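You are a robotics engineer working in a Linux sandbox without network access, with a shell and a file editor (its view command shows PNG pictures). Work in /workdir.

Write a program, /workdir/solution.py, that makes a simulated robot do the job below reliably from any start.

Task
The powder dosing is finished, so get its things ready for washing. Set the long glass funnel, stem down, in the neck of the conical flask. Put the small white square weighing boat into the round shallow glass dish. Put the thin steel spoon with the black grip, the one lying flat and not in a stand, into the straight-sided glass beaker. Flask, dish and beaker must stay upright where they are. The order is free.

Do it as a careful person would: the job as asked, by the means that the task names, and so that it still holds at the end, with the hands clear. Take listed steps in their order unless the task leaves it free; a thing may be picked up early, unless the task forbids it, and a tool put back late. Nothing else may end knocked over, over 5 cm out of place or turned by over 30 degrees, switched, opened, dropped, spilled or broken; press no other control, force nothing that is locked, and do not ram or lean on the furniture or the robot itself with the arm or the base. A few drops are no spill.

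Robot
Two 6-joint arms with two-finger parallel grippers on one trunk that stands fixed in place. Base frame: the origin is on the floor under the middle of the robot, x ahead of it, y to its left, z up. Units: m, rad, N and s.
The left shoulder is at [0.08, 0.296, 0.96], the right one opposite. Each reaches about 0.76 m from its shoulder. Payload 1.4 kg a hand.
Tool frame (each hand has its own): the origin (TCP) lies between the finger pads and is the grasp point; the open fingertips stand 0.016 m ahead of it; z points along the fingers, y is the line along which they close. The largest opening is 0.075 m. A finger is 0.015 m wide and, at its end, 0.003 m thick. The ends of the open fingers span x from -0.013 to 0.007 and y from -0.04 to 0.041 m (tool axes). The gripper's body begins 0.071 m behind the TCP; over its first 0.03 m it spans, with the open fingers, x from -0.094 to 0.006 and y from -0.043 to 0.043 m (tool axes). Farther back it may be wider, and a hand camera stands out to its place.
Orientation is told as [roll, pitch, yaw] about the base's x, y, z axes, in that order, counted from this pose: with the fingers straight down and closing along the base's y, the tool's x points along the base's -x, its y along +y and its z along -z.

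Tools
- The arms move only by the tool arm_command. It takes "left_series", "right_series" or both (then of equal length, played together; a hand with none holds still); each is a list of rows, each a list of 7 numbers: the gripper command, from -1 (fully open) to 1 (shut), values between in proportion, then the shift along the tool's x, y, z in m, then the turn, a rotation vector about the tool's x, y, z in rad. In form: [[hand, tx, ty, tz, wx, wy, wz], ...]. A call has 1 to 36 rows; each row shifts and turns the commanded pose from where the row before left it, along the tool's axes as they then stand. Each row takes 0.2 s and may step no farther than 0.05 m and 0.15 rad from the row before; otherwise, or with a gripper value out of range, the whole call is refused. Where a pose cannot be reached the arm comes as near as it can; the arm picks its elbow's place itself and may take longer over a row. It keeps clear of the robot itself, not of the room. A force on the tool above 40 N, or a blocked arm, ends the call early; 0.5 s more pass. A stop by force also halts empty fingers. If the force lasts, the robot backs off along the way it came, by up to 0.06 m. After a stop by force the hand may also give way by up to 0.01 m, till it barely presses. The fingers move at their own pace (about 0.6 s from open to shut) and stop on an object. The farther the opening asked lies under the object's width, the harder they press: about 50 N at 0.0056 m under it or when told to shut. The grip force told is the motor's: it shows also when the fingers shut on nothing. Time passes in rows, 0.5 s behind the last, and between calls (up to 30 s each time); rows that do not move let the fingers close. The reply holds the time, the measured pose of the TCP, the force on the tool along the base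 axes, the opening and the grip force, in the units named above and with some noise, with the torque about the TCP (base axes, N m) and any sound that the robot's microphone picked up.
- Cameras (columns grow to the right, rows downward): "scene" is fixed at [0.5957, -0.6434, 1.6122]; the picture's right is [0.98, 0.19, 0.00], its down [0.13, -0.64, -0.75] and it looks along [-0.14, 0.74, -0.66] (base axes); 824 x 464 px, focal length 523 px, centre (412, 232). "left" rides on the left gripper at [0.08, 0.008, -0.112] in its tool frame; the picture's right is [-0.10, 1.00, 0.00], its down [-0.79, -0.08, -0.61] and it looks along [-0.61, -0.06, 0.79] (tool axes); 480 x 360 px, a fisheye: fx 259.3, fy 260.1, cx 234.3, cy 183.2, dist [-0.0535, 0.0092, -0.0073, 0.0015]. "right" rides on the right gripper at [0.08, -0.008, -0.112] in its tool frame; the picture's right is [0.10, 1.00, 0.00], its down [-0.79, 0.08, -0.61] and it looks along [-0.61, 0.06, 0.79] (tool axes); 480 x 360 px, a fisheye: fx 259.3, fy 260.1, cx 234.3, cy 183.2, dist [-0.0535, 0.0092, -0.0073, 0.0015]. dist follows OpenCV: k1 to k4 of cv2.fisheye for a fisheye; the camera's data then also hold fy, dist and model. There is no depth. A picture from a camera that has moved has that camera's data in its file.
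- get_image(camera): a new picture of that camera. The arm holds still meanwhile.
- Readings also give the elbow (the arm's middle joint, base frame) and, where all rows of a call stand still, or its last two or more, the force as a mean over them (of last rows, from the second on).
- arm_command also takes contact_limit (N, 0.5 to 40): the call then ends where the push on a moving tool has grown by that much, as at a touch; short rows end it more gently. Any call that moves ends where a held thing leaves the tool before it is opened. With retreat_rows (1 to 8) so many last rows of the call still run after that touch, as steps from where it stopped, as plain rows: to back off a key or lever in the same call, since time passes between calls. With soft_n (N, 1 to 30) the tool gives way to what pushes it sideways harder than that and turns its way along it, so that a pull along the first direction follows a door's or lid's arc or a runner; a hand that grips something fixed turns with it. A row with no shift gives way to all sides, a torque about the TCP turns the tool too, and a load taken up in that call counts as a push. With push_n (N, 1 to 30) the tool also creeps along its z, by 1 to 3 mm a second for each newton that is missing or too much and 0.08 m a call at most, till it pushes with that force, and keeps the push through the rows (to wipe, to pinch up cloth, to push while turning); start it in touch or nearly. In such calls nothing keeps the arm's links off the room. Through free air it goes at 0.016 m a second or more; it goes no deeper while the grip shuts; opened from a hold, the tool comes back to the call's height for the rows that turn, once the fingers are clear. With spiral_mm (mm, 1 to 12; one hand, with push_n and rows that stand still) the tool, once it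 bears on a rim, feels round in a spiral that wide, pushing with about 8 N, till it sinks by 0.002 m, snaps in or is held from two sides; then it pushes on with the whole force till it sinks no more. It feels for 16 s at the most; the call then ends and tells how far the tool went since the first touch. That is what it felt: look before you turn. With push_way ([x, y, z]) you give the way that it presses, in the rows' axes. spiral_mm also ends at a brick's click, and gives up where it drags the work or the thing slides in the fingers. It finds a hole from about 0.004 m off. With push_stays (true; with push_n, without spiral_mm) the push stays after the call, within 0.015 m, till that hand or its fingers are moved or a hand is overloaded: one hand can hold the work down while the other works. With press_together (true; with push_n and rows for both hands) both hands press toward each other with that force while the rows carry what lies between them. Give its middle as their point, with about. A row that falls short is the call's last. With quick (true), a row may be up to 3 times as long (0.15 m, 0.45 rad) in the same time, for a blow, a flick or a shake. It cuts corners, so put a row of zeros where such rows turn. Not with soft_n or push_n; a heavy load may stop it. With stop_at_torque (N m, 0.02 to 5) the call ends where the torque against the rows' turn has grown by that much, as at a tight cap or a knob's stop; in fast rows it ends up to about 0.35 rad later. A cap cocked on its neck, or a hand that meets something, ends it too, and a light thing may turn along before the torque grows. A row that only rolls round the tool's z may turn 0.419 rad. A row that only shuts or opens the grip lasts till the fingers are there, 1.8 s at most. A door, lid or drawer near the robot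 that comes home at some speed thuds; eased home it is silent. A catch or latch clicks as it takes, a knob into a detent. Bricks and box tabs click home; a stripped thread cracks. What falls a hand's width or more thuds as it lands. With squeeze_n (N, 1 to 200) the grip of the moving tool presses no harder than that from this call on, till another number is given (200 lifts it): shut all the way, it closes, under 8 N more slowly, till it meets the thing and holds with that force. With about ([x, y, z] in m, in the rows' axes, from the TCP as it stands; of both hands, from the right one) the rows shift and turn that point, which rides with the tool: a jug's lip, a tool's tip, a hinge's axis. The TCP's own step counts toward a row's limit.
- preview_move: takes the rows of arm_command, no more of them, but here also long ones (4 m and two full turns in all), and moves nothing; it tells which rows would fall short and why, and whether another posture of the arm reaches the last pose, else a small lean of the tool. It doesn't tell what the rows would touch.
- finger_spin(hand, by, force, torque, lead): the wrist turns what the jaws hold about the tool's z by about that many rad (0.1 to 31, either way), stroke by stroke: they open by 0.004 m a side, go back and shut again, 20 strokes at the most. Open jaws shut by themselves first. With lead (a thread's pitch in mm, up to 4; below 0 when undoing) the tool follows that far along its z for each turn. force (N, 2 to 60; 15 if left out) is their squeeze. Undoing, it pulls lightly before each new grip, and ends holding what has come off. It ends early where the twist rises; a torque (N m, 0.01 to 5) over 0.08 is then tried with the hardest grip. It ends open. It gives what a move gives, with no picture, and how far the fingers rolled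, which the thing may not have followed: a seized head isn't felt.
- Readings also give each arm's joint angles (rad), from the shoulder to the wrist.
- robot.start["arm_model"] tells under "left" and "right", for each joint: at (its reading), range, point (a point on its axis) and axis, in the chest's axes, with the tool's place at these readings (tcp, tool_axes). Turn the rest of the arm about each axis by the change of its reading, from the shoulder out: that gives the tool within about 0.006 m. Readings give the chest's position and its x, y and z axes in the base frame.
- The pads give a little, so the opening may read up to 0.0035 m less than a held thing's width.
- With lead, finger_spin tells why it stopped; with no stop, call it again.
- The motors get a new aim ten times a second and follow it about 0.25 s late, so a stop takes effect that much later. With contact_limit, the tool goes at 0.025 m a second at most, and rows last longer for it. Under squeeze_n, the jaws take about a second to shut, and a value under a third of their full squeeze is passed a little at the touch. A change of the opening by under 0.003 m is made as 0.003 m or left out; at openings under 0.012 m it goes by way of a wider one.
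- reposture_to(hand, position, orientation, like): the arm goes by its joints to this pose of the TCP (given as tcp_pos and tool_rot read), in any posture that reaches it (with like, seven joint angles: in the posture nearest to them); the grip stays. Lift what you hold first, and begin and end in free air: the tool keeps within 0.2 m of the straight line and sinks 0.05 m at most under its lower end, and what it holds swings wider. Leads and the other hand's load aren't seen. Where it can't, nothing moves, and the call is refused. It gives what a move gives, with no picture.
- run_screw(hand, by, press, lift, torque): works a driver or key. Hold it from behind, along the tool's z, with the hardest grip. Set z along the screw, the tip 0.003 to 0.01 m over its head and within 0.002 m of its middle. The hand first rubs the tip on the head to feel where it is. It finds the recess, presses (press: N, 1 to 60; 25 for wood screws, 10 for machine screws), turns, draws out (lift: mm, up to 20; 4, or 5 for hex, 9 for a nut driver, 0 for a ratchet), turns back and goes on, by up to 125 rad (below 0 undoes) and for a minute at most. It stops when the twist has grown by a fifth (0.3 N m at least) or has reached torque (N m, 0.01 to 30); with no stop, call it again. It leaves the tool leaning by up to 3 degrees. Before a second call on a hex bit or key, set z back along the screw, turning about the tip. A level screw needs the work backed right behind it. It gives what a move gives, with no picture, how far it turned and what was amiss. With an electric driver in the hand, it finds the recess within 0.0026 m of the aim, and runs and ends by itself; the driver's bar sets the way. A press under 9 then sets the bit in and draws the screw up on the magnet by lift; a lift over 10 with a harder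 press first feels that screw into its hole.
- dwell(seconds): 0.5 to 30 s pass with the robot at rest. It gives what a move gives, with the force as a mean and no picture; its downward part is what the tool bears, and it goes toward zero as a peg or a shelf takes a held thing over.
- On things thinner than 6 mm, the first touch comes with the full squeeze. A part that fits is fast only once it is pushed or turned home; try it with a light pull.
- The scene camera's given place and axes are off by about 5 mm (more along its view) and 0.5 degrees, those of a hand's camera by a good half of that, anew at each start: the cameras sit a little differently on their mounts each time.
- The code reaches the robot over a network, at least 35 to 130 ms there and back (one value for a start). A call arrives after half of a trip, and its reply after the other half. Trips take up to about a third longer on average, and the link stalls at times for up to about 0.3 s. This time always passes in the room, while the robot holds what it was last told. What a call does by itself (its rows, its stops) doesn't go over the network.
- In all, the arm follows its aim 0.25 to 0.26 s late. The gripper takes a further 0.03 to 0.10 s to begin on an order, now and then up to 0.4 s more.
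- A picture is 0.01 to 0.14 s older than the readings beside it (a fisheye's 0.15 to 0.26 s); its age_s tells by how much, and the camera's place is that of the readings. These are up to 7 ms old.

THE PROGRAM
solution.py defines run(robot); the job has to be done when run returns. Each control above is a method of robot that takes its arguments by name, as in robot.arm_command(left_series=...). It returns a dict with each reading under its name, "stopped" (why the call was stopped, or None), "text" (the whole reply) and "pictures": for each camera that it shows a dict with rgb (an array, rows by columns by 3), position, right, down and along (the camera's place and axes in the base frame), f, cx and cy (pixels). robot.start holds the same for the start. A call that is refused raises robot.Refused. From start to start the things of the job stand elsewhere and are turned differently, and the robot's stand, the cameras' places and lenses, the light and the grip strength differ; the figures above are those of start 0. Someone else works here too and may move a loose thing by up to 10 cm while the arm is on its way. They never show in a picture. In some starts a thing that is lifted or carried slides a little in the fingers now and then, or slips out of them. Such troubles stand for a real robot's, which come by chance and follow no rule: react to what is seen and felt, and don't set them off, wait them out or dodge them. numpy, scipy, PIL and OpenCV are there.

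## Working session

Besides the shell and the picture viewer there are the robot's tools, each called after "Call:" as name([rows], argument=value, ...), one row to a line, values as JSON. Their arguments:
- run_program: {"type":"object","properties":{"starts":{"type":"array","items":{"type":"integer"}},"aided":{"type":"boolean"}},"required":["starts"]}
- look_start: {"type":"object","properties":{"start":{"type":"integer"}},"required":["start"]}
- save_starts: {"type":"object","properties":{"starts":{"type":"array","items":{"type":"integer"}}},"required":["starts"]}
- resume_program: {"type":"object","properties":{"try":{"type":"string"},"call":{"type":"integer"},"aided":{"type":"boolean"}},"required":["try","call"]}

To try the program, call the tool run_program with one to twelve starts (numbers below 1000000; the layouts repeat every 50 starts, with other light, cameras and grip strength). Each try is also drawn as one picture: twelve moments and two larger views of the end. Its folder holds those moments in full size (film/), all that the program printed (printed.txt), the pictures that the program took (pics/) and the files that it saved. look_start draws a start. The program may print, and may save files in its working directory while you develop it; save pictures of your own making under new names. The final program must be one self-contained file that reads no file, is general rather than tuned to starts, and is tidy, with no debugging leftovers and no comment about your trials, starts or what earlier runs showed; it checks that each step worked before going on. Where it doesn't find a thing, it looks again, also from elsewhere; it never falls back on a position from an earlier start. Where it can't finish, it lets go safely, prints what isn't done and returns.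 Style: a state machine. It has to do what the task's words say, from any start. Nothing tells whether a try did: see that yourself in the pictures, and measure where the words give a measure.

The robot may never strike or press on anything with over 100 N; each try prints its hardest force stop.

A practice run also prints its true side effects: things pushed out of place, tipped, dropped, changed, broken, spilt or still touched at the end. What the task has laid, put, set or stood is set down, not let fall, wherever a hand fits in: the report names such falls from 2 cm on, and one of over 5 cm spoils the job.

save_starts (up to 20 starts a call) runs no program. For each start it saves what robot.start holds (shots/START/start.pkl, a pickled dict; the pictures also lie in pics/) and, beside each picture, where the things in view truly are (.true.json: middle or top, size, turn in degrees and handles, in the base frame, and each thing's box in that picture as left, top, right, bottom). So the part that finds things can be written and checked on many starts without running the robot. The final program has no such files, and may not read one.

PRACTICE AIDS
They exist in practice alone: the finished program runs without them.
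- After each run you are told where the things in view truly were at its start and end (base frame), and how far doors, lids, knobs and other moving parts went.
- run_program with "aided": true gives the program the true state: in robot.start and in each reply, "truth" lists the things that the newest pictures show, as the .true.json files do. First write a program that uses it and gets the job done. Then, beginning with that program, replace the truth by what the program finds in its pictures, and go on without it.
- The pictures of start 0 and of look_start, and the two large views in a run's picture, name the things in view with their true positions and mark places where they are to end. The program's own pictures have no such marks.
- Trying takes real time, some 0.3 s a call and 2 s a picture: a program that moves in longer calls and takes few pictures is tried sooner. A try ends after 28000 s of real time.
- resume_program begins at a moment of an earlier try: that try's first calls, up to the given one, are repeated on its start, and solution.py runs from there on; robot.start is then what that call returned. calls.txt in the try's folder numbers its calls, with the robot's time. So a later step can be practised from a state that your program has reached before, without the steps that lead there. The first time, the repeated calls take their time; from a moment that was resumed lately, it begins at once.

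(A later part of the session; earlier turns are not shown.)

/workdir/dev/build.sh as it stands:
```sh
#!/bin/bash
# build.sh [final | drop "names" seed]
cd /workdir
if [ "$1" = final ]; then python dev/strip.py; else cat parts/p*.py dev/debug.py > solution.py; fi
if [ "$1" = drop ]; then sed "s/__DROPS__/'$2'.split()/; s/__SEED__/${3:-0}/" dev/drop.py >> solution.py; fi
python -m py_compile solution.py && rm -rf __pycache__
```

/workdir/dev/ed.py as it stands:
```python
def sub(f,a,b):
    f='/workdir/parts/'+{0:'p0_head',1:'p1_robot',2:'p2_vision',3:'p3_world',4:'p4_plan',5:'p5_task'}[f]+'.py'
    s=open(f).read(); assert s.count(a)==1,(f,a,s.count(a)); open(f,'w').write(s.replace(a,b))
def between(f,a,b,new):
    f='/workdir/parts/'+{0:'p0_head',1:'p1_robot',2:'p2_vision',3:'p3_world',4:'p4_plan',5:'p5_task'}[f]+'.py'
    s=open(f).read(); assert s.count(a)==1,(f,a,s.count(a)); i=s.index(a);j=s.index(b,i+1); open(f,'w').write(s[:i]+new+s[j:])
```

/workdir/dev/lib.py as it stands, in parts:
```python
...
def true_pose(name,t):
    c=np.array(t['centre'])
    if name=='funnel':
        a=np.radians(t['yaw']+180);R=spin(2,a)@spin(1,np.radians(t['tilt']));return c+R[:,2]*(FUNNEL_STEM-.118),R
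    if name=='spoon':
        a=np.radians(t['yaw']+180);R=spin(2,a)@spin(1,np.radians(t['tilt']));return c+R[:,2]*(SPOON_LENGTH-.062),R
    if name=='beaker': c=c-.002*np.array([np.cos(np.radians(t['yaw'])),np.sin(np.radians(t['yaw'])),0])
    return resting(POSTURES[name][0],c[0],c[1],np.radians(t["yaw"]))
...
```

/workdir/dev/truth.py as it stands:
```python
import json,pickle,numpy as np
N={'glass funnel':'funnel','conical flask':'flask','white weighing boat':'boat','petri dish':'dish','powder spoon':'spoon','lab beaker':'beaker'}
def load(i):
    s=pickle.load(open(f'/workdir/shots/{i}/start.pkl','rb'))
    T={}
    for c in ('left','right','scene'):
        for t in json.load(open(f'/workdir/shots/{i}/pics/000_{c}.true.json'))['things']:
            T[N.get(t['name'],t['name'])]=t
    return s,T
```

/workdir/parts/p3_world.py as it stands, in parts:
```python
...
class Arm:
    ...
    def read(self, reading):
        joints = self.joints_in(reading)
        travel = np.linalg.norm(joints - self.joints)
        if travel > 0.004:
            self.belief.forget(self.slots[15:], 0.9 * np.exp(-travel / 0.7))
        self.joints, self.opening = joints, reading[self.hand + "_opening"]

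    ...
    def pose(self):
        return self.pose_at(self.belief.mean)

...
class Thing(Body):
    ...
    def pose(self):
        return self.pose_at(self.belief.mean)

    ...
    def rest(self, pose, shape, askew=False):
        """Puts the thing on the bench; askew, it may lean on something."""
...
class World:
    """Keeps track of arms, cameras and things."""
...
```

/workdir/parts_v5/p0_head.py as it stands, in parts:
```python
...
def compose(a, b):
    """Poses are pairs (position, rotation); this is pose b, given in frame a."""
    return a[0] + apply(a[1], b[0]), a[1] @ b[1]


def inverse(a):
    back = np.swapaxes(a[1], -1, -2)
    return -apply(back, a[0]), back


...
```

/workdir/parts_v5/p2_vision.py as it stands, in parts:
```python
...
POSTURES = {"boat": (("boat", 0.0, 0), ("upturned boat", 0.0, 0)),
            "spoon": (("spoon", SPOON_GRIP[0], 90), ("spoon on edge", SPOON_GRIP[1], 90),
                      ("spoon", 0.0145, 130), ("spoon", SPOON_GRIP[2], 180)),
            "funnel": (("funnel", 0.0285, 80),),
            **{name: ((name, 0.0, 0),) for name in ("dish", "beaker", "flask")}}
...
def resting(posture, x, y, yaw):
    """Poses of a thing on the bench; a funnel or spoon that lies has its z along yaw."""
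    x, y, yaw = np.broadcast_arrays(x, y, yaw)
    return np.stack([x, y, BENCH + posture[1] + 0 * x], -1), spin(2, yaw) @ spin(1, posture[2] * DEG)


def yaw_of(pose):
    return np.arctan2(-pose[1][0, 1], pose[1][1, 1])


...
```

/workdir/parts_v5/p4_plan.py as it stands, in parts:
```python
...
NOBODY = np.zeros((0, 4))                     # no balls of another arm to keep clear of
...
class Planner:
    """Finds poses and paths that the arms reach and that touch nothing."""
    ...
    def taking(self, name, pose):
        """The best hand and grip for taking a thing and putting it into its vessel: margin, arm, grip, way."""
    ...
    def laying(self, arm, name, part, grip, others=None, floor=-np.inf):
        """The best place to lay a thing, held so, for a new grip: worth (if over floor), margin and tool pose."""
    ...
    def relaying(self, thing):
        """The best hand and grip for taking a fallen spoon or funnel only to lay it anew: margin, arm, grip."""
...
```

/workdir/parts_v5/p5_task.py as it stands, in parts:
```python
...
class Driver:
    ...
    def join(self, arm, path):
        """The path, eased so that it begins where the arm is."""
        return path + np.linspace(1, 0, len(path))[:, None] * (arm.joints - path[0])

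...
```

Call:
run_program(starts=[253,256,259,262,265,268,271,274,277,280,283,286], aided=true)

```text
start 253: the program ran to its end; ended at 214 s after 125 calls; force stops 0; side effects: none; picture: runs/036_start253/film.png
truly, at the start (base frame, m): glass funnel middle [0.495, 0.05, 0.934], turned 180.0 degrees; conical flask middle [0.5, -0.064, 0.982], turned -112.0 degrees; white weighing boat middle [0.529, 0.286, 0.915], turned 119.0 degrees; petri dish middle [0.635, 0.18, 0.917], turned -3.0 degrees; powder spoon middle [0.46, -0.15, 0.924], turned -179.0 degrees; lab beaker middle [0.637, -0.122, 0.957], turned 150.0 degrees; balance power key middle [0.677, 0.295, 0.959], slid to -0.0 (shut 0.0, open 0.002); balance front door middle [0.642, 0.47, 1.099], slid to 0.0 (shut 0.0, open 0.16); balance tare key middle [0.717, 0.295, 0.959], slid to -0.0 (shut 0.0, open 0.002)
truly, at the end (base frame, m): glass funnel middle [0.498, -0.066, 1.029], turned 163.0 degrees; conical flask middle [0.5, -0.064, 0.982], turned -112.0 degrees; white weighing boat middle [0.636, 0.179, 0.919], turned 78.0 degrees; petri dish middle [0.635, 0.18, 0.917], turned -3.0 degrees; powder spoon middle [0.63, -0.116, 0.972], turned -137.0 degrees; lab beaker middle [0.637, -0.122, 0.957], turned 150.0 degrees; balance front door middle [0.642, 0.47, 1.099], slid to 0.0 (shut 0.0, open 0.16); balance power key middle [0.677, 0.295, 0.959], slid to -0.0 (shut 0.0, open 0.002); acrylic cabinet door middle [0.708, -0.332, 1.163], turned to 0.0 degrees (shut 0.0, open 100.0)
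truly, parts that move: balance power key slides from 0 (shut) to 2 (open) mm: -0 at the start, -0 to -0 on the way, -0 at the end; balance front door slides from 0 (shut) to 160 (open) mm: 0 at the start, 0 to 0 on the way, 0 at the end; balance tare key slides from 0 (shut) to 2 (open) mm: -0 at the start, -0 to -0 on the way, -0 at the end; acrylic cabinet door turns from 0 (shut) to 100 (open) degrees: 0 at the start, 0 to 0 on the way, 0 at the end; balance calibrate key slides from 0 (shut) to 2 (open) mm: -0 at the start, -0 to -0 on the way, -0 at the end; balance print key slides from 0 (shut) to 2 (open) mm: -0 at the start, -0 to -0 on the way, -0 at the end; weighing pan slides from 0 (shut) to 3 (open) mm: 0 at the start, 0 to 0 on the way, 0 at the end; balance far door slides from 0 (shut) to 160 (open) mm: 0 at the start, 0 to 0 on the way, 0 at the end
The boat is in the dish.
The spoon is in the beaker.
The funnel is in the flask.

start 256: the program ran to its end; ended at 250 s after 142 calls; force stops 0; side effects: none; picture: runs/036_start256/film.png
truly, at the start (base frame, m): glass funnel middle [0.495, 0.05, 0.934], turned 180.0 degrees; conical flask middle [0.632, -0.074, 0.982], turned -77.0 degrees; white weighing boat middle [0.527, 0.337, 0.915], turned -171.0 degrees; petri dish middle [0.571, 0.174, 0.917], turned -68.0 degrees; powder spoon middle [0.46, -0.15, 0.924], turned -179.0 degrees; lab beaker middle [0.594, -0.301, 0.957], turned 141.0 degrees; balance power key middle [0.677, 0.295, 0.959], slid to -0.0 (shut 0.0, open 0.002); balance front door middle [0.642, 0.47, 1.099], slid to 0.0 (shut 0.0, open 0.16); balance tare key middle [0.717, 0.295, 0.959], slid to -0.0 (shut 0.0, open 0.002)
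truly, at the end (base frame, m): glass funnel middle [0.633, -0.074, 1.029], turned 146.0 degrees; conical flask middle [0.632, -0.074, 0.982], turned -77.0 degrees; white weighing boat middle [0.57, 0.174, 0.919], turned 167.0 degrees; petri dish middle [0.571, 0.174, 0.917], turned -68.0 degrees; powder spoon middle [0.595, -0.303, 0.974], turned 147.0 degrees; lab beaker middle [0.594, -0.301, 0.957], turned 141.0 degrees; balance front door middle [0.642, 0.47, 1.099], slid to 0.0 (shut 0.0, open 0.16); acrylic cabinet door middle [0.708, -0.332, 1.163], turned to 0.0 degrees (shut 0.0, open 100.0); balance power key middle [0.677, 0.295, 0.959], slid to -0.0 (shut 0.0, open 0.002)
truly, parts that move: balance power key slides from 0 (shut) to 2 (open) mm: -0 at the start, -0 to -0 on the way, -0 at the end; balance front door slides from 0 (shut) to 160 (open) mm: 0 at the start, 0 to 0 on the way, 0 at the end; balance tare key slides from 0 (shut) to 2 (open) mm: -0 at the start, -0 to -0 on the way, -0 at the end; acrylic cabinet door turns from 0 (shut) to 100 (open) degrees: 0 at the start, 0 to 0 on the way, 0 at the end; balance calibrate key slides from 0 (shut) to 2 (open) mm: -0 at the start, -0 to -0 on the way, -0 at the end; weighing pan slides from 0 (shut) to 3 (open) mm: 0 at the start, 0 to 0 on the way, 0 at the end; balance print key slides from 0 (shut) to 2 (open) mm: -0 at the start, -0 to -0 on the way, -0 at the end; balance far door slides from 0 (shut) to 160 (open) mm: 0 at the start, 0 to 0 on the way, 0 at the end
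The boat is in the dish.
The spoon is in the beaker.
The funnel is in the flask.

start 259: the program ran to its end; ended at 221 s after 127 calls; force stops 0; side effects: none; picture: runs/036_start259/film.png
truly, at the start (base frame, m): glass funnel middle [0.495, -0.05, 0.934], turned 180.0 degrees; conical flask middle [0.519, -0.162, 0.982], turned -112.0 degrees; white weighing boat middle [0.531, 0.244, 0.915], turned 82.0 degrees; petri dish middle [0.456, 0.059, 0.917], turned -176.0 degrees; powder spoon middle [0.46, -0.25, 0.924], turned -179.0 degrees; lab beaker middle [0.497, -0.342, 0.957], turned 35.0 degrees; balance front door middle [0.642, 0.37, 1.099], slid to 0.0 (shut 0.0, open 0.16); balance power key middle [0.677, 0.195, 0.959], slid to -0.0 (shut 0.0, open 0.002); analytical balance cord middle [0.578, 0.602, 0.919]; balance tare key middle [0.717, 0.195, 0.959], slid to -0.0 (shut 0.0, open 0.002); analytical balance middle [0.737, 0.342, 1.072], turned -90.0 degrees; glass vial middle [0.737, 0.378, 1.034], turned -90.0 degrees; weighing pan middle [0.737, 0.379, 0.998], slid to 0.0 (shut 0.0, open 0.003)
truly, at the end (base frame, m): glass funnel middle [0.518, -0.161, 1.029], turned 180.0 degrees; conical flask middle [0.519, -0.162, 0.982], turned -113.0 degrees; white weighing boat middle [0.455, 0.059, 0.919], turned 59.0 degrees; petri dish middle [0.456, 0.059, 0.917], turned -177.0 degrees; powder spoon middle [0.496, -0.339, 0.972], turned -179.0 degrees; lab beaker middle [0.497, -0.342, 0.957], turned 35.0 degrees; balance front door middle [0.642, 0.37, 1.099], slid to 0.0 (shut 0.0, open 0.16); acrylic cabinet door middle [0.708, -0.432, 1.163], turned to 0.0 degrees (shut 0.0, open 100.0)
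truly, parts that move: balance front door slides from 0 (shut) to 160 (open) mm: 0 at the start, 0 to 0 on the way, 0 at the end; balance power key slides from 0 (shut) to 2 (open) mm: -0 at the start, -0 to -0 on the way, -0 at the end; balance tare key slides from 0 (shut) to 2 (open) mm: -0 at the start, -0 to -0 on the way, -0 at the end; weighing pan slides from 0 (shut) to 3 (open) mm: 0 at the start, 0 to 0 on the way, 0 at the end; acrylic cabinet door turns from 0 (shut) to 100 (open) degrees: 0 at the start, 0 to 0 on the way, 0 at the end; balance far door slides from 0 (shut) to 160 (open) mm: 0 at the start, 0 to 0 on the way, 0 at the end; balance calibrate key slides from 0 (shut) to 2 (open) mm: -0 at the start, -0 to -0 on the way, -0 at the end; balance print key slides from 0 (shut) to 2 (open) mm: -0 at the start, -0 to -0 on the way, -0 at the end
The boat is in the dish.
The spoon is in the beaker.
The funnel is in the flask.

start 262: the program ran to its end; ended at 209 s after 122 calls; force stops 0; side effects: none; picture: runs/036_start262/film.png
truly, at the start (base frame, m): glass funnel middle [0.495, 0.0, 0.934], turned 180.0 degrees; conical flask middle [0.701, 0.006, 0.982], turned 127.0 degrees; white weighing boat middle [0.578, 0.221, 0.915], turned -170.0 degrees; petri dish middle [0.479, 0.219, 0.917], turned 13.0 degrees; powder spoon middle [0.46, -0.2, 0.924], turned -179.0 degrees; lab beaker middle [0.577, -0.306, 0.957], turned -98.0 degrees; balance front door middle [0.642, 0.42, 1.099], slid to 0.0 (shut 0.0, open 0.16); balance power key middle [0.677, 0.245, 0.959], slid to -0.0 (shut 0.0, open 0.002); balance tare key middle [0.717, 0.245, 0.959], slid to -0.0 (shut 0.0, open 0.002); analytical balance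 middle [0.737, 0.392, 1.072], turned -90.0 degrees
truly, at the end (base frame, m): glass funnel middle [0.702, 0.01, 1.032], turned 178.0 degrees; conical flask middle [0.701, 0.005, 0.982], turned 127.0 degrees; white weighing boat middle [0.478, 0.219, 0.919], turned 171.0 degrees; petri dish middle [0.479, 0.219, 0.917], turned 13.0 degrees; powder spoon middle [0.576, -0.305, 0.972], turned 151.0 degrees; lab beaker middle [0.577, -0.306, 0.957], turned -98.0 degrees; balance front door middle [0.642, 0.42, 1.099], slid to 0.0 (shut 0.0, open 0.16); balance power key middle [0.677, 0.245, 0.959], slid to -0.0 (shut 0.0, open 0.002); acrylic cabinet door middle [0.708, -0.382, 1.163], turned to 0.0 degrees (shut 0.0, open 100.0)
truly, parts that move: balance front door slides from 0 (shut) to 160 (open) mm: 0 at the start, 0 to 0 on the way, 0 at the end; balance power key slides from 0 (shut) to 2 (open) mm: -0 at the start, -0 to -0 on the way, -0 at the end; balance tare key slides from 0 (shut) to 2 (open) mm: -0 at the start, -0 to -0 on the way, -0 at the end; acrylic cabinet door turns from 0 (shut) to 100 (open) degrees: 0 at the start, 0 to 0 on the way, 0 at the end; balance calibrate key slides from 0 (shut) to 2 (open) mm: -0 at the start, -0 to -0 on the way, -0 at the end; balance print key slides from 0 (shut) to 2 (open) mm: -0 at the start, -0 to -0 on the way, -0 at the end; weighing pan slides from 0 (shut) to 3 (open) mm: 0 at the start, 0 to 0 on the way, 0 at the end; balance far door slides from 0 (shut) to 160 (open) mm: 0 at the start, 0 to 0 on the way, 0 at the end
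The boat is in the dish.
The spoon is in the beaker.
The funnel is in the flask.

start 265: the program ran to its end; ended at 216 s after 128 calls; force stops 0; side effects: none; picture: runs/036_start265/film.png
truly, at the start (base frame, m): glass funnel middle [0.545, -0.1, 0.934], turned 180.0 degrees; conical flask middle [0.753, -0.189, 0.982], turned 97.0 degrees; white weighing boat middle [0.434, 0.203, 0.915], turned -95.0 degrees; petri dish middle [0.481, 0.021, 0.917], turned -21.0 degrees; powder spoon middle [0.51, -0.3, 0.924], turned -179.0 degrees; lab beaker middle [0.612, -0.374, 0.957], turned -75.0 degrees; balance power key middle [0.727, 0.145, 0.959], slid to -0.0 (shut 0.0, open 0.002)
truly, at the end (base frame, m): glass funnel middle [0.756, -0.184, 1.032], turned 146.0 degrees; conical flask middle [0.753, -0.191, 0.982], turned 97.0 degrees; white weighing boat middle [0.481, 0.019, 0.919], turned -124.0 degrees; petri dish middle [0.481, 0.021, 0.917], turned -21.0 degrees; powder spoon middle [0.611, -0.374, 0.972], turned 165.0 degrees; lab beaker middle [0.612, -0.374, 0.957], turned -75.0 degrees; balance front door middle [0.692, 0.32, 1.099], slid to 0.0 (shut 0.0, open 0.16)
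truly, parts that move: balance power key slides from 0 (shut) to 2 (open) mm: -0 at the start, -0 to -0 on the way, -0 at the end; balance front door slides from 0 (shut) to 160 (open) mm: 0 at the start, 0 to 0 on the way, 0 at the end; weighing pan slides from 0 (shut) to 3 (open) mm: 0 at the start, 0 to 0 on the way, 0 at the end; balance calibrate key slides from 0 (shut) to 2 (open) mm: -0 at the start, -0 to -0 on the way, -0 at the end; balance print key slides from 0 (shut) to 2 (open) mm: -0 at the start, -0 to -0 on the way, -0 at the end; balance tare key slides from 0 (shut) to 2 (open) mm: -0 at the start, -0 to -0 on the way, -0 at the end; acrylic cabinet door turns from 0 (shut) to 100 (open) degrees: 0 at the start, 0 to 0 on the way, 0 at the end; lower acrylic tray slides from 0 (shut) to 170 (open) mm: 0 at the start, 0 to 0 on the way, 0 at the end
The boat is in the dish.
The spoon is in the beaker.
The funnel is in the flask.

start 268: the program ran to its end; ended at 291 s after 149 calls; force stops 0; side effects: none; picture: runs/036_start268/film.png
truly, at the start (base frame, m): glass funnel middle [0.495, 0.1, 0.934], turned 180.0 degrees; conical flask middle [0.669, -0.007, 0.982], turned 96.0 degrees; white weighing boat middle [0.393, 0.255, 0.915], turned -12.0 degrees; petri dish middle [0.529, 0.351, 0.917], turned 100.0 degrees; powder spoon middle [0.46, -0.1, 0.924], turned -179.0 degrees; lab beaker middle [0.639, -0.213, 0.957], turned 163.0 degrees; balance power key middle [0.677, 0.345, 0.959], slid to -0.0 (shut 0.0, open 0.002); balance front door middle [0.642, 0.52, 1.099], slid to 0.0 (shut 0.0, open 0.16); balance tare key middle [0.717, 0.345, 0.959], slid to -0.0 (shut 0.0, open 0.002)
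truly, at the end (base frame, m): glass funnel middle [0.667, -0.007, 1.029], turned 175.0 degrees; conical flask middle [0.669, -0.005, 0.982], turned 95.0 degrees; white weighing boat middle [0.529, 0.351, 0.919], turned 7.0 degrees; petri dish middle [0.529, 0.351, 0.917], turned 99.0 degrees; powder spoon middle [0.632, -0.208, 0.972], turned -133.0 degrees; lab beaker middle [0.639, -0.213, 0.957], turned 163.0 degrees; balance front door middle [0.642, 0.52, 1.099], slid to 0.0 (shut 0.0, open 0.16); acrylic cabinet door middle [0.708, -0.282, 1.163], turned to 0.0 degrees (shut 0.0, open 100.0); balance power key middle [0.677, 0.345, 0.959], slid to -0.0 (shut 0.0, open 0.002); balance tare key middle [0.717, 0.345, 0.959], slid to -0.0 (shut 0.0, open 0.002)
truly, parts that move: balance power key slides from 0 (shut) to 2 (open) mm: -0 at the start, -0 to -0 on the way, -0 at the end; balance front door slides from 0 (shut) to 160 (open) mm: 0 at the start, 0 to 0 on the way, 0 at the end; balance tare key slides from 0 (shut) to 2 (open) mm: -0 at the start, -0 to -0 on the way, -0 at the end; acrylic cabinet door turns from 0 (shut) to 100 (open) degrees: 0 at the start, 0 to 0 on the way, 0 at the end; balance calibrate key slides from 0 (shut) to 2 (open) mm: -0 at the start, -0 to -0 on the way, -0 at the end; balance print key slides from 0 (shut) to 2 (open) mm: -0 at the start, -0 to -0 on the way, -0 at the end; weighing pan slides from 0 (shut) to 3 (open) mm: 0 at the start, 0 to 0 on the way, 0 at the end; balance far door slides from 0 (shut) to 160 (open) mm: 0 at the start, 0 to 0 on the way, 0 at the end
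Could not bring the thing over its vessel: the left arm stopped: stopped in row 5 (left hand): the held thing left the tool; the commanded pose is now the measured one
The boat is in the dish.
The spoon is in the beaker.
The funnel is in the flask.

start 271: the program ran to its end; ended at 279 s after 157 calls; force stops 0; side effects: none; picture: runs/036_start271/film.png
truly, at the start (base frame, m): glass funnel middle [0.545, 0.0, 0.934], turned 180.0 degrees; conical flask middle [0.646, -0.113, 0.982], turned -15.0 degrees; white weighing boat middle [0.498, 0.102, 0.915], turned -134.0 degrees; petri dish middle [0.552, 0.262, 0.917], turned 115.0 degrees; powder spoon middle [0.51, -0.2, 0.924], turned -179.0 degrees; lab beaker middle [0.678, -0.284, 0.957], turned -155.0 degrees; balance power key middle [0.727, 0.245, 0.959], slid to -0.0 (shut 0.0, open 0.002)
truly, at the end (base frame, m): glass funnel middle [0.642, -0.106, 1.032], turned 160.0 degrees; conical flask middle [0.646, -0.113, 0.982], turned -15.0 degrees; white weighing boat middle [0.549, 0.262, 0.919], turned -94.0 degrees; petri dish middle [0.552, 0.262, 0.917], turned 115.0 degrees; powder spoon middle [0.671, -0.277, 0.971], turned -124.0 degrees; lab beaker middle [0.678, -0.284, 0.957], turned -155.0 degrees; balance front door middle [0.692, 0.42, 1.099], slid to 0.0 (shut 0.0, open 0.16)
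truly, parts that move: balance power key slides from 0 (shut) to 2 (open) mm: -0 at the start, -0 to -0 on the way, -0 at the end; balance front door slides from 0 (shut) to 160 (open) mm: 0 at the start, 0 to 0 on the way, 0 at the end; balance tare key slides from 0 (shut) to 2 (open) mm: -0 at the start, -0 to -0 on the way, -0 at the end; balance calibrate key slides from 0 (shut) to 2 (open) mm: -0 at the start, -0 to -0 on the way, -0 at the end; balance print key slides from 0 (shut) to 2 (open) mm: -0 at the start, -0 to -0 on the way, -0 at the end; weighing pan slides from 0 (shut) to 3 (open) mm: 0 at the start, 0 to 0 on the way, 0 at the end; balance far door slides from 0 (shut) to 160 (open) mm: 0 at the start, 0 to 0 on the way, 0 at the end; acrylic cabinet door turns from 0 (shut) to 100 (open) degrees: 0 at the start, 0 to 0 on the way, 0 at the end
The boat is in the dish.
The spoon is in the beaker.
The funnel is in the flask.

start 274: the program ran to its end; ended at 239 s after 142 calls; force stops 0; side effects: none; picture: runs/036_start274/film.png
truly, at the start (base frame, m): glass funnel middle [0.545, 0.05, 0.934], turned 180.0 degrees; conical flask middle [0.748, -0.021, 0.982], turned -65.0 degrees; white weighing boat middle [0.424, 0.227, 0.915], turned -151.0 degrees; petri dish middle [0.607, 0.322, 0.917], turned 99.0 degrees; powder spoon middle [0.51, -0.15, 0.924], turned -179.0 degrees; lab beaker middle [0.653, -0.294, 0.957], turned -39.0 degrees; balance power key middle [0.727, 0.295, 0.959], slid to -0.0 (shut 0.0, open 0.002)
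truly, at the end (base frame, m): glass funnel middle [0.749, -0.022, 1.029], turned 155.0 degrees; conical flask middle [0.748, -0.022, 0.982], turned -65.0 degrees; white weighing boat middle [0.606, 0.322, 0.919], turned -87.0 degrees; petri dish middle [0.607, 0.322, 0.917], turned 99.0 degrees; powder spoon middle [0.652, -0.295, 0.972], turned 172.0 degrees; lab beaker middle [0.653, -0.294, 0.957], turned -39.0 degrees; balance front door middle [0.692, 0.47, 1.099], slid to 0.0 (shut 0.0, open 0.16)
truly, parts that move: balance power key slides from 0 (shut) to 2 (open) mm: -0 at the start, -0 to -0 on the way, -0 at the end; balance front door slides from 0 (shut) to 160 (open) mm: 0 at the start, 0 to 0 on the way, 0 at the end; balance tare key slides from 0 (shut) to 2 (open) mm: -0 at the start, -0 to -0 on the way, -0 at the end; balance calibrate key slides from 0 (shut) to 2 (open) mm: -0 at the start, -0 to -0 on the way, -0 at the end; balance print key slides from 0 (shut) to 2 (open) mm: -0 at the start, -0 to -0 on the way, -0 at the end; weighing pan slides from 0 (shut) to 3 (open) mm: 0 at the start, 0 to 0 on the way, 0 at the end; balance far door slides from 0 (shut) to 160 (open) mm: 0 at the start, 0 to 0 on the way, 0 at the end; acrylic cabinet door turns from 0 (shut) to 100 (open) degrees: 0 at the start, 0 to 0 on the way, 0 at the end
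The boat is in the dish.
The spoon is in the beaker.
The funnel is in the flask.

start 277: the program ran to its end; ended at 228 s after 131 calls; force stops 0; side effects: none; picture: runs/036_start277/film.png
truly, at the start (base frame, m): glass funnel middle [0.495, 0.05, 0.934], turned 180.0 degrees; conical flask middle [0.736, -0.018, 0.982], turned 102.0 degrees; white weighing boat middle [0.522, 0.362, 0.915], turned 151.0 degrees; petri dish middle [0.591, 0.169, 0.917], turned 127.0 degrees; powder spoon middle [0.46, -0.15, 0.924], turned -179.0 degrees; lab beaker middle [0.473, -0.231, 0.957], turned 155.0 degrees; balance front door middle [0.642, 0.47, 1.099], slid to 0.0 (shut 0.0, open 0.16)
truly, at the end (base frame, m): glass funnel middle [0.736, -0.015, 1.029], turned 160.0 degrees; conical flask middle [0.736, -0.018, 0.982], turned 102.0 degrees; white weighing boat middle [0.593, 0.168, 0.919], turned 167.0 degrees; petri dish middle [0.591, 0.169, 0.917], turned 127.0 degrees; powder spoon middle [0.47, -0.232, 0.971], turned -172.0 degrees; lab beaker middle [0.473, -0.231, 0.957], turned 155.0 degrees; balance front door middle [0.642, 0.47, 1.099], slid to 0.0 (shut 0.0, open 0.16); acrylic cabinet door middle [0.708, -0.332, 1.163], turned to 0.0 degrees (shut 0.0, open 100.0)
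truly, parts that move: balance front door slides from 0 (shut) to 160 (open) mm: 0 at the start, 0 to 0 on the way, 0 at the end; acrylic cabinet door turns from 0 (shut) to 100 (open) degrees: 0 at the start, 0 to 0 on the way, 0 at the end; weighing pan slides from 0 (shut) to 3 (open) mm: 0 at the start, 0 to 0 on the way, 0 at the end; balance far door slides from 0 (shut) to 160 (open) mm: 0 at the start, 0 to 0 on the way, 0 at the end; balance power key slides from 0 (shut) to 2 (open) mm: -0 at the start, -0 to -0 on the way, -0 at the end; balance tare key slides from 0 (shut) to 2 (open) mm: -0 at the start, -0 to -0 on the way, -0 at the end; balance calibrate key slides from 0 (shut) to 2 (open) mm: -0 at the start, -0 to -0 on the way, -0 at the end; balance print key slides from 0 (shut) to 2 (open) mm: -0 at the start, -0 to -0 on the way, -0 at the end
The boat is in the dish.
The spoon is in the beaker.
The funnel is in the flask.

start 280: the program ran to its end; ended at 3320 s after 531 calls; force stops 0; side effects: none; picture: runs/036_start280/film.png
truly, at the start (base frame, m): glass funnel middle [0.495, 0.05, 0.934], turned 180.0 degrees; conical flask middle [0.602, -0.129, 0.982], turned -157.0 degrees; white weighing boat middle [0.474, 0.37, 0.915], turned 123.0 degrees; petri dish middle [0.608, 0.185, 0.917], turned 179.0 degrees; powder spoon middle [0.46, -0.15, 0.924], turned -179.0 degrees; lab beaker middle [0.595, -0.325, 0.957], turned -83.0 degrees; balance power key middle [0.677, 0.295, 0.959], slid to -0.0 (shut 0.0, open 0.002); balance front door middle [0.642, 0.47, 1.099], slid to 0.0 (shut 0.0, open 0.16)
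truly, at the end (base frame, m): glass funnel middle [0.425, -0.22, 1.028], turned 49.0 degrees; conical flask middle [0.602, -0.129, 0.982], turned -157.0 degrees; white weighing boat middle [0.611, 0.184, 0.919], turned 79.0 degrees; petri dish middle [0.608, 0.185, 0.917], turned 179.0 degrees; powder spoon middle [0.59, -0.332, 0.972], turned 133.0 degrees; lab beaker middle [0.595, -0.325, 0.957], turned -83.0 degrees; balance front door middle [0.642, 0.47, 1.099], slid to 0.0 (shut 0.0, open 0.16); balance power key middle [0.677, 0.295, 0.959], slid to -0.0 (shut 0.0, open 0.002); acrylic cabinet door middle [0.708, -0.332, 1.163], turned to 0.0 degrees (shut 0.0, open 100.0)
truly, parts that move: balance power key slides from 0 (shut) to 2 (open) mm: -0 at the start, -0 to -0 on the way, -0 at the end; balance front door slides from 0 (shut) to 160 (open) mm: 0 at the start, 0 to 0 on the way, 0 at the end; acrylic cabinet door turns from 0 (shut) to 100 (open) degrees: 0 at the start, 0 to 0 on the way, 0 at the end; weighing pan slides from 0 (shut) to 3 (open) mm: 0 at the start, 0 to 0 on the way, 0 at the end; balance far door slides from 0 (shut) to 160 (open) mm: 0 at the start, 0 to 0 on the way, 0 at the end; balance tare key slides from 0 (shut) to 2 (open) mm: -0 at the start, -0 to -0 on the way, -0 at the end; balance calibrate key slides from 0 (shut) to 2 (open) mm: -0 at the start, -0 to -0 on the way, -0 at the end; balance print key slides from 0 (shut) to 2 (open) mm: -0 at the start, -0 to -0 on the way, -0 at the end
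Could not lift the thing: the left arm stopped: stopped in row 6 (left hand): the held thing left the tool; the commanded pose is now the measured one
Could not bring the thing over its vessel: the left arm stopped: stopped in row 15 (left hand): the held thing left the tool; the commanded pose is now the measured one
Could not pick the next thing, the hand and the grip: no way to take the funnel as things show
Could not bring the hand over the thing: the funnel is not there
Could not bring the hand over the thing: the funnel is not there
Could not bring the hand over the thing: the funnel is not there
Could not bring the hand over the thing: the funnel is not there
Could not bring the hand over the thing: the funnel is not there
Could not bring the hand over the thing: the funnel is not there
Could not bring the hand over the thing: the funnel is not there
Could not bring the hand over the thing: the funnel is not there
Could not pick the next thing, the hand and the grip: no way to take the funnel as things show
The boat is in the dish.
The spoon is in the beaker.
NOT DONE: the funnel has not been seen in the flask.

start 283: the program ran to its end; ended at 218 s after 126 calls; force stops 0; side effects: none; picture: runs/036_start283/film.png
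truly, at the start (base frame, m): glass funnel middle [0.495, 0.0, 0.934], turned 180.0 degrees; conical flask middle [0.724, -0.068, 0.982], turned -140.0 degrees; white weighing boat middle [0.574, 0.308, 0.915], turned -136.0 degrees; petri dish middle [0.421, 0.102, 0.917], turned 89.0 degrees; powder spoon middle [0.46, -0.2, 0.924], turned -179.0 degrees; lab beaker middle [0.518, -0.316, 0.957], turned 69.0 degrees; balance front door middle [0.642, 0.42, 1.099], slid to 0.0 (shut 0.0, open 0.16); analytical balance middle [0.737, 0.392, 1.072], turned -90.0 degrees; glass vial middle [0.737, 0.428, 1.034], turned -90.0 degrees
truly, at the end (base frame, m): glass funnel middle [0.724, -0.069, 1.029], turned 141.0 degrees; conical flask middle [0.724, -0.068, 0.982], turned -140.0 degrees; white weighing boat middle [0.419, 0.101, 0.919], turned 151.0 degrees; petri dish middle [0.421, 0.102, 0.917], turned 89.0 degrees; powder spoon middle [0.517, -0.314, 0.972], turned 178.0 degrees; lab beaker middle [0.518, -0.316, 0.957], turned 69.0 degrees; balance front door middle [0.642, 0.42, 1.099], slid to 0.0 (shut 0.0, open 0.16); acrylic cabinet door middle [0.708, -0.382, 1.163], turned to 0.0 degrees (shut 0.0, open 100.0)
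truly, parts that move: balance front door slides from 0 (shut) to 160 (open) mm: 0 at the start, 0 to 0 on the way, 0 at the end; acrylic cabinet door turns from 0 (shut) to 100 (open) degrees: 0 at the start, 0 to 0 on the way, 0 at the end; weighing pan slides from 0 (shut) to 3 (open) mm: 0 at the start, 0 to 0 on the way, 0 at the end; balance far door slides from 0 (shut) to 160 (open) mm: 0 at the start, 0 to 0 on the way, 0 at the end; balance power key slides from 0 (shut) to 2 (open) mm: -0 at the start, -0 to -0 on the way, -0 at the end; balance tare key slides from 0 (shut) to 2 (open) mm: -0 at the start, -0 to -0 on the way, -0 at the end; balance calibrate key slides from 0 (shut) to 2 (open) mm: -0 at the start, -0 to -0 on the way, -0 at the end; balance print key slides from 0 (shut) to 2 (open) mm: -0 at the start, -0 to -0 on the way, -0 at the end
The boat is in the dish.
The spoon is in the beaker.
The funnel is in the flask.

start 286: the program ran to its end; ended at 210 s after 120 calls; force stops 0; side effects: none; picture: runs/036_start286/film.png
truly, at the start (base frame, m): glass funnel middle [0.545, 0.0, 0.934], turned 180.0 degrees; conical flask middle [0.613, -0.108, 0.982], turned -105.0 degrees; white weighing boat middle [0.497, 0.119, 0.915], turned 77.0 degrees; petri dish middle [0.621, 0.124, 0.917], turned -24.0 degrees; powder spoon middle [0.51, -0.2, 0.924], turned -179.0 degrees; lab beaker middle [0.625, -0.327, 0.957], turned -101.0 degrees; balance power key middle [0.727, 0.245, 0.959], slid to -0.0 (shut 0.0, open 0.002)
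truly, at the end (base frame, m): glass funnel middle [0.611, -0.11, 1.029], turned 159.0 degrees; conical flask middle [0.612, -0.109, 0.982], turned -105.0 degrees; white weighing boat middle [0.621, 0.127, 0.919], turned 74.0 degrees; petri dish middle [0.621, 0.124, 0.917], turned -24.0 degrees; powder spoon middle [0.625, -0.323, 0.972], turned 174.0 degrees; lab beaker middle [0.625, -0.327, 0.957], turned -101.0 degrees; balance front door middle [0.692, 0.42, 1.099], slid to 0.0 (shut 0.0, open 0.16)
truly, parts that move: balance power key slides from 0 (shut) to 2 (open) mm: -0 at the start, -0 to -0 on the way, -0 at the end; balance front door slides from 0 (shut) to 160 (open) mm: 0 at the start, 0 to 0 on the way, 0 at the end; balance tare key slides from 0 (shut) to 2 (open) mm: -0 at the start, -0 to -0 on the way, -0 at the end; balance calibrate key slides from 0 (shut) to 2 (open) mm: -0 at the start, -0 to -0 on the way, -0 at the end; balance print key slides from 0 (shut) to 2 (open) mm: -0 at the start, -0 to -0 on the way, -0 at the end; weighing pan slides from 0 (shut) to 3 (open) mm: 0 at the start, 0 to 0 on the way, 0 at the end; acrylic cabinet door turns from 0 (shut) to 100 (open) degrees: 0 at the start, 0 to 0 on the way, 0 at the end; lower acrylic tray slides from 0 (shut) to 170 (open) mm: 0 at the start, 0 to 0 on the way, 0 at the end
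The boat is in the dish.
The spoon is in the beaker.
The funnel is in the flask.
```

View /workdir/runs/036_start280/film.png

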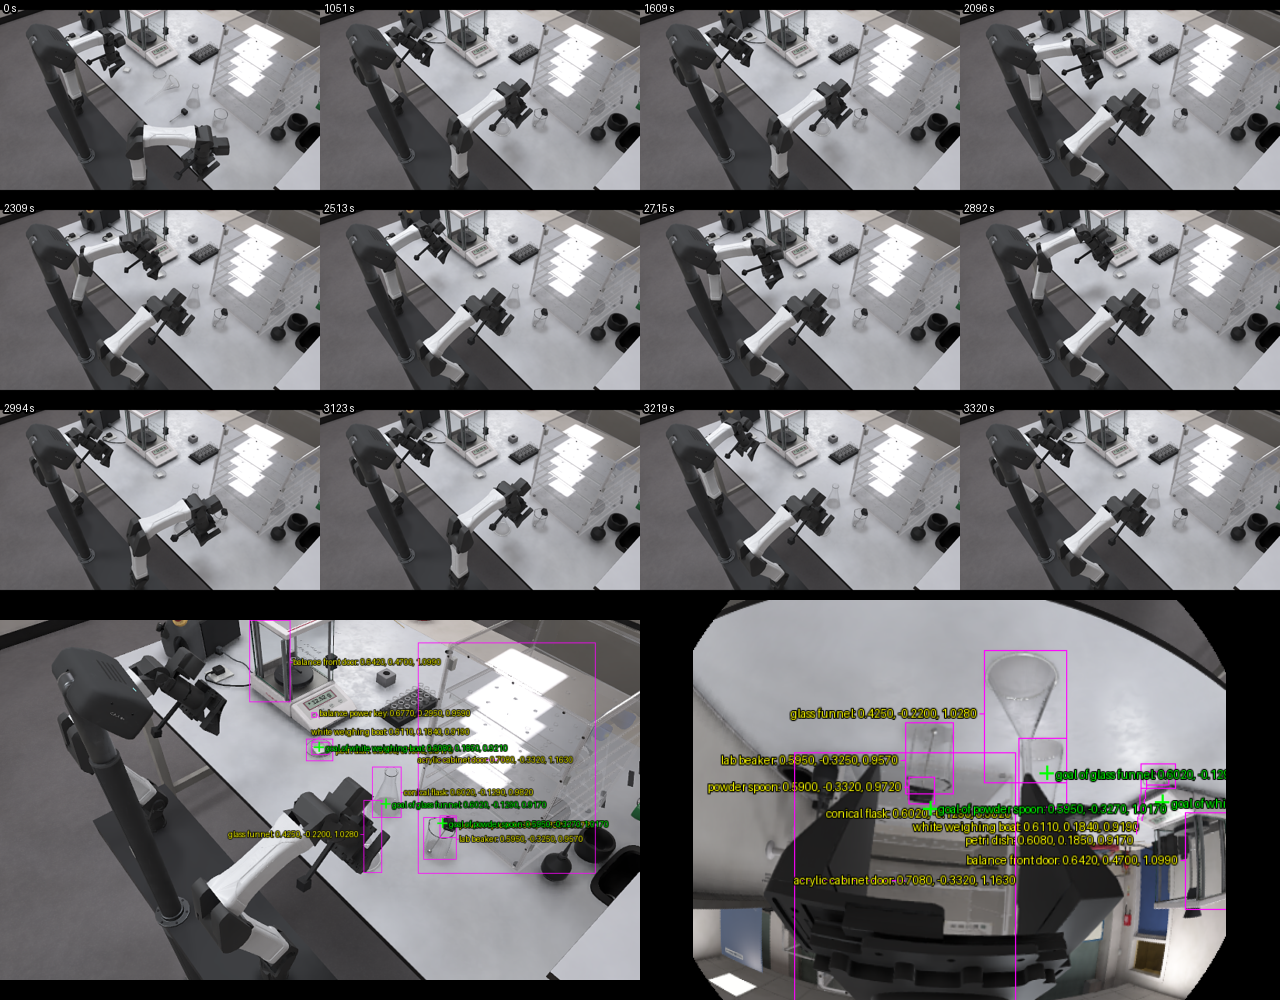

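```bash
cd /workdir/dev; grep -n -E '^==|TROUBLE' ../runs/036_start280/log.txt | cut -c1-100 | sed -n 20,62p | paste - - ; python - <<'EOF'
import pickle
s,rep=pickle.load(open('/workdir/runs/036_start280/log.pkl','rb'))
last=None
for i,(k,a,x) in enumerate(rep):
    for t in x.get('truth',[]):
        if t['name']=='glass funnel':
            d=(t['centre'],t['yaw'],t['tilt'])
            if d!=last: print(i,x.get('t'),d)
            last=d
EOF
```

```text
99:== LOWER call 60	106:== RELEASE call 65
109:== CHECK call 67	114:== CHOOSE call 70
119:== PREPARE call 73	123:== APPROACH call 76
128:== GRASP call 80	136:== LIFT call 86
138:TROUBLE the left arm stopped: stopped in row 6 (left hand): the held thing left the tool; the co	139:== RECOVER call 87
146:== SURVEY call 93	153:== CHOOSE call 96
155:== PREPARE call 96	159:== APPROACH call 99
164:== GRASP call 103	173:== LIFT call 110
175:== CARRY call 111	178:TROUBLE the left arm stopped: stopped in row 15 (left hand): the held thing left the tool; the c
179:== RECOVER call 112	185:== SURVEY call 117
228:== CHOOSE call 144	231:TROUBLE no way to take the funnel as things show
232:== RECOVER call 144	233:== SURVEY call 144
275:== CHOOSE call 171	277:== PREPARE call 171
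281:== APPROACH call 174	288:TROUBLE the funnel is not there
289:== RECOVER call 180	293:== SURVEY call 183
336:== CHOOSE call 210	338:== PREPARE call 210
342:== APPROACH call 213	348:TROUBLE the funnel is not there
349:== RECOVER call 218	352:== SURVEY call 220
395:== CHOOSE call 247	397:== PREPARE call 247
401:== APPROACH call 250	408:TROUBLE the funnel is not there
409:== RECOVER call 256	413:== SURVEY call 259
456:== CHOOSE call 286	
0 5.9 ([0.495, 0.05, 0.934], 180.0, 80)
49 83.7 ([0.495, 0.056, 0.934], 123.0, 81)
50 89.3 ([0.495, 0.056, 0.934], 124.0, 81)
86 162.9 ([0.488, 0.055, 0.934], 126.0, 81)
109 235.8 ([0.488, 0.056, 0.934], 126.0, 81)
110 238.2 ([0.477, 0.061, 0.971], 125.0, 81)
111 242.7 ([0.429, -0.221, 1.028], 49.0, 180)
114 250.1 ([0.425, -0.22, 1.028], 49.0, 180)
```

```bash
cd /workdir/dev; cat drop.py; cat smoke.py; sed -n 108,122p ../runs/036_start280/calls.txt | cut -c1-200; sed -n 173,190p ../runs/036_start280/log.txt | cut -c1-200; tail -1 ../runs/036_start280/log.txt
```

```text
# ---- practice only: lets things fall during their first carry, to exercise the recovery
DROPS=set(__DROPS__)
_ac=_Spy.arm_command
_sn=STEP_NOTE
def STEP_NOTE(task,state): _D['task']=task;_sn(task,state)
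def _dropping(s,**k):
    t=_D.get('task');h='left' if 'left_series' in k else 'right';rows=k[h+'_series']
    if _D['state']=='CARRY' and t.thing.name in DROPS and t.arm.hand==h and len(rows)>6:
        DROPS.discard(t.thing.name);rng=np.random.default_rng(int(abs(s.start['pictures']['scene']['position'][0])*1e5)+len(DROPS)+__SEED__)
        n=int(rng.integers(1,max(2,int(len(rows)*(.3 if t.thing.name=='boat' else .5)))));o=1-2*(WIDTH[t.thing.name]+.012)/OPEN
        rows=rows[:n]+[[o]+r[1:] for r in rows[n:n+2]]+[[o]+[0.]*6]*2+[[1.]+[0.]*6]*8
        PRINT('DROP',t.thing.name,n)
        x=_ac(s,**{h+'_series':rows});x['stopped']='dropped on purpose';return x
    return _ac(s,**k)
_Spy.arm_command=_dropping
"""kinematic dry run of solution.py with perfect perception: smoke.py START..."""
import sys,os,numpy as np,time
from truth import load
import lib
os.makedirs('/tmp/smoke',exist_ok=True)
for i in map(int,sys.argv[1:]):
    G={};exec(compile(open('/workdir/solution.py').read(),'sol','exec'),G);g=type('g',(),G);start,T=load(i);os.chdir('/tmp/smoke')
    class R:
        class Refused(Exception): pass
        def __init__(s):
            s.start=start;s.q={h:G['Arm'].joints_in(type('a',(),{'hand':h}),start) for h in('left','right')};s.o={h:.075 for h in s.q};s.t=0;s.low=9
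        def reply(s):
            r={'stopped':None,'t':round(s.t,1),'text':''}
            for h,q in s.q.items():
                k=-G['SIDE'][h];r.update({h+'_joint angles':[k*q[0],q[1],0,q[2],q[3],k*q[4]+np.pi/2,k*q[5]],h+'_opening':s.o[h],h+'_finger_force':0,h+'_tcp_pos':G['links'](h,q)[3][0].round(4)})
            return r
        def arm_command(s,**k):
            h='left' if 'left_series' in k else 'right';p=G['links'](h,s.q[h])[3];rows=k[h+'_series'];assert 1<=len(rows)<=36
            for r in rows:
                assert np.linalg.norm(r[1:4])<=.05 and np.linalg.norm(r[4:])<=.15 and abs(r[0])<=1
                p=G['compose'](p,(np.array(r[1:4]),G['turn'](r[4:])));s.t+=.2;s.low=min(s.low,G['joints_for'](h,p)[0][2])
            s.q[h]=G['joints_for'](h,p)[0];s.o[h]=G['WIDTH'][K[0].part] if r[0]==1 else (1-r[0])*.0375
            return s.reply()
        def get_image(s,camera): return {**s.reply(),'pictures':start['pictures']}
    K=[];ti=G['Task'].__init__;G['Task'].__init__=lambda s,r:(ti(s,r),K.append(s))[0]
    real=G['World'].study;first=[1]
    def study(W,pics):
        if first: first.clear();real(W,pics);W.belief.mean[:]=0;[t.rest(lib.true_pose(n,T[n]),n) for n,t in W.things.items()]
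        for t in W.things.values():
            if not t.known: t.rest(t.bed,t.name)
            t.sightings={c:.3 for c in pics};t.witnesses|=set(pics);t.sought=False
        return [type('v',(),{'gray':0,'usable':0})]*len(pics)
    G['World'].study=study;G['World'].calibrate_mount=lambda *a:0;r=R();t0=time.time();G['run'](r);print(i,'t',round(r.t),'elbow',round(r.low,2),'real',round(time.time()-t0));os.chdir('/workdir/dev')
108 231.0 s arm_command
109 232.4 s arm_command
110 235.8 s arm_command
111 238.2 s arm_command
112 242.7 s arm_command
113 244.9 s arm_command
114 246.1 s arm_command
115 250.1 s arm_command
116 255.1 s arm_command
117 256.4 s arm_command
118 256.4 s get_image
119 256.6 s get_image
120 256.7 s get_image
121 288.7 s arm_command
122 288.8 s get_image
== LIFT call 110
   l 9 d47.8 t 238.2 o 0.0093 31.6 z 0.9744 short 5 39  miss [-1.6  0.4 -5.4  0.2  0.6 -0. ]
== CARRY call 111
0.016 [-0.6601  0.      0.    ]
   l 20 d212.1 t 242.7 o 0.0 6.8 z 1.0945 stopped in row 15 (left hand): the held thing left the tool; the commanded pose is now the measured one
TROUBLE the left arm stopped: stopped in row 15 (left hand): the held thing left the tool; the commanded pose is now the measured one
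== RECOVER call 112
   l 8 d0.0 t 244.9 o 0.0 6.8 z 1.0945
   l 2 d0.0 t 246.1 o 0.036 0.1 z 1.0939
   r 17 d205.8 t 250.1 o 0.075 0.0 z 1.1171 short 7 218 
   l 22 d390.3 t 255.1 o 0.036 0.0 z 1.1146 short 1 392 
   l 2 d0.0 t 256.4 o 0.075 0.1 z 1.1134
== SURVEY call 117
    cand funnel scene 0.27 [ 0.835 -0.098] {'s': 0.05, 'l': -0.09}
    cand funnel left 0.22 [0.636 0.466] {'l': 0.0, 's': -0.17, 'r': -0.19}
    cand funnel right 0.24 [ 0.828 -0.183] {'r': 0.02, 's': -0.1, 'l': -0.18}
v50 scene bea .46 fla .59 dis .49 spo .57 boa .45 fun .27? |
v51 left bea .28 fla .37 dis .43 spo .38 boa .36 fun .22? |
cpu 2760 MB 632
```

```bash
cd /workdir/dev; cat > e_.py <<'EOF'
from ed import *
sub(2,'''            "funnel": (("funnel", 0.0285, 80),),''','''            "funnel": (("funnel", 0.0285, 80), ("funnel", 0.094, 180)),''')
EOF
python e_.py; ./build.sh; cat > t59.py <<'EOF'
"""relaying of an upside-down funnel"""
import sys,numpy as np,glob,lib,cv2,time
from truth import load
G={};exec(''.join(open(f).read() for f in sorted(glob.glob(f'/workdir/parts/p*.py'))),G);globals().update({k:v for k,v in G.items() if not k.startswith('__')})
start,T=load(int(sys.argv[1]))
W=World(type('r',(),{'start':start}));P=Planner(W)
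for n,t in W.things.items(): t.rest(lib.true_pose(n,T[n]),n)
for n in('boat','spoon'): W.things[n].known=False
f=W.things['funnel'];f.fallen=f.proven=True
for x in (.38,.425,.48,.55,.65):
  for y in (-.22,0,.1,.3):
    f.rest(resting(POSTURES['funnel'][1],x,y,0.3),'funnel');f.proven=True;t0=time.time()
    m=P.taking('funnel',f.pose())[0];mm,arm,grip=P.relaying(f)
    if grip is None: print(x,y,round(m,3),'none');continue
    p=compose(f.pose(),grip);w,lm,lp=P.laying(arm,'funnel','funnel',grip,NOBODY)
    lay=compose(lp,inverse(grip))
    print(x,y,round(m,3),'relay',round(mm,3),arm.hand,'z',p[0][2].round(3),'fingers',p[1][:,2].round(2),'toolx',p[1][:,0].round(2),'lay',lay[0][:2].round(2),round(np.degrees(yaw_of(lay))),'then',round(P.taking('funnel',resting(POSTURES['funnel'][0],*lay[0][:2],yaw_of(lay)))[0],3),round(time.time()-t0,1))
EOF
python t59.py 30
```

```text
0.38 -0.22 -inf relay 0.02 right z 1.025 fingers [ 0.64 -0.59 -0.5 ] toolx [ 0.37 -0.34  0.87] lay [ 0.51 -0.1 ] -152 then -inf 1.6
0.38 0 -inf relay 0.02 left z 1.025 fingers [-0.19 -0.84 -0.5 ] toolx [-0.11 -0.49  0.87] lay [0.51 0.16] -28 then 0.017 1.2
0.38 0.1 -inf relay 0.02 left z 1.025 fingers [ 0.73  0.46 -0.5 ] toolx [0.42 0.27 0.87] lay [0.51 0.14] 138 then 0.016 0.9
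0.38 0.3 -inf relay 0.02 left z 1.025 fingers [ 0.46 -0.73 -0.5 ] toolx [ 0.27 -0.42  0.87] lay [0.51 0.22] -168 then -inf 0.9
0.425 -0.22 -inf relay 0.02 right z 1.024 fingers [ 0.68 -0.63 -0.37] toolx [ 0.27 -0.25  0.93] lay [ 0.51 -0.1 ] -152 then -inf 1.2
0.425 0 -inf relay 0.02 left z 1.024 fingers [-0.21 -0.9  -0.37] toolx [-0.08 -0.37  0.93] lay [0.48 0.  ] -43 then 0.014 1.3
0.425 0.1 -inf relay 0.02 left z 1.025 fingers [ 0.73  0.46 -0.5 ] toolx [0.42 0.27 0.87] lay [0.51 0.14] 138 then 0.016 1.7
0.425 0.3 -inf relay 0.02 left z 1.024 fingers [ 0.45  0.86 -0.24] toolx [0.11 0.21 0.97] lay [0.51 0.22] -125 then 0.01 0.7
0.48 -0.22 -inf relay 0.02 right z 1.024 fingers [ 0.21  0.9  -0.37] toolx [0.08 0.37 0.93] lay [ 0.51 -0.18] 152 then -inf 0.6
0.48 0 -inf relay 0.02 right z 1.025 fingers [ 0.77 -0.4  -0.5 ] toolx [ 0.44 -0.23  0.87] lay [0.48 0.  ] -130 then 0.015 1.1
0.48 0.1 -inf relay 0.02 left z 1.024 fingers [ 0.04 -0.93 -0.37] toolx [ 0.01 -0.37  0.93] lay [0.51 0.14] -12 then 0.015 1.5
0.48 0.3 -inf relay 0.02 left z 1.024 fingers [ 0.45  0.86 -0.24] toolx [0.11 0.21 0.97] lay [0.51 0.22] -125 then 0.01 0.7
0.55 -0.22 -inf relay 0.02 right z 1.024 fingers [ 0.52 -0.82 -0.24] toolx [ 0.13 -0.2   0.97] lay [ 0.51 -0.1 ] -168 then -inf 0.9
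0.55 0 -inf relay 0.019 right z 1.049 fingers [0.46 0.88 0.1 ] toolx [ 0.05  0.09 -0.99] lay [ 0.41 -0.12] -80 then 0.014 0.7
0.55 0.1 -inf relay 0.02 left z 1.049 fingers [0.84 0.53 0.1 ] toolx [ 0.09  0.06 -0.99] lay [0.45 0.18] 108 then 0.014 0.4
0.55 0.3 -inf relay 0.02 left z 1.025 fingers [ 0.4   0.77 -0.5 ] toolx [0.23 0.44 0.87] lay [0.51 0.3 ] -125 then -inf 0.7
0.65 -0.22 -inf relay 0.02 right z 1.049 fingers [0.95 0.29 0.1 ] toolx [ 0.1   0.03 -0.99] lay [ 0.45 -0.18] -105 then 0.014 0.5
0.65 0 -inf relay 0.019 right z 1.049 fingers [0.84 0.53 0.1 ] toolx [ 0.09  0.06 -0.99] lay [ 0.41 -0.12] -87 then 0.017 0.7
0.65 0.1 -inf relay 0.02 left z 1.049 fingers [0.84 0.53 0.1 ] toolx [ 0.09  0.06 -0.99] lay [0.45 0.18] 108 then 0.014 0.5
0.65 0.3 -inf relay 0.02 left z 1.049 fingers [0.84 0.53 0.1 ] toolx [ 0.09  0.06 -0.99] lay [0.45 0.18] 108 then 0.014 0.5
```

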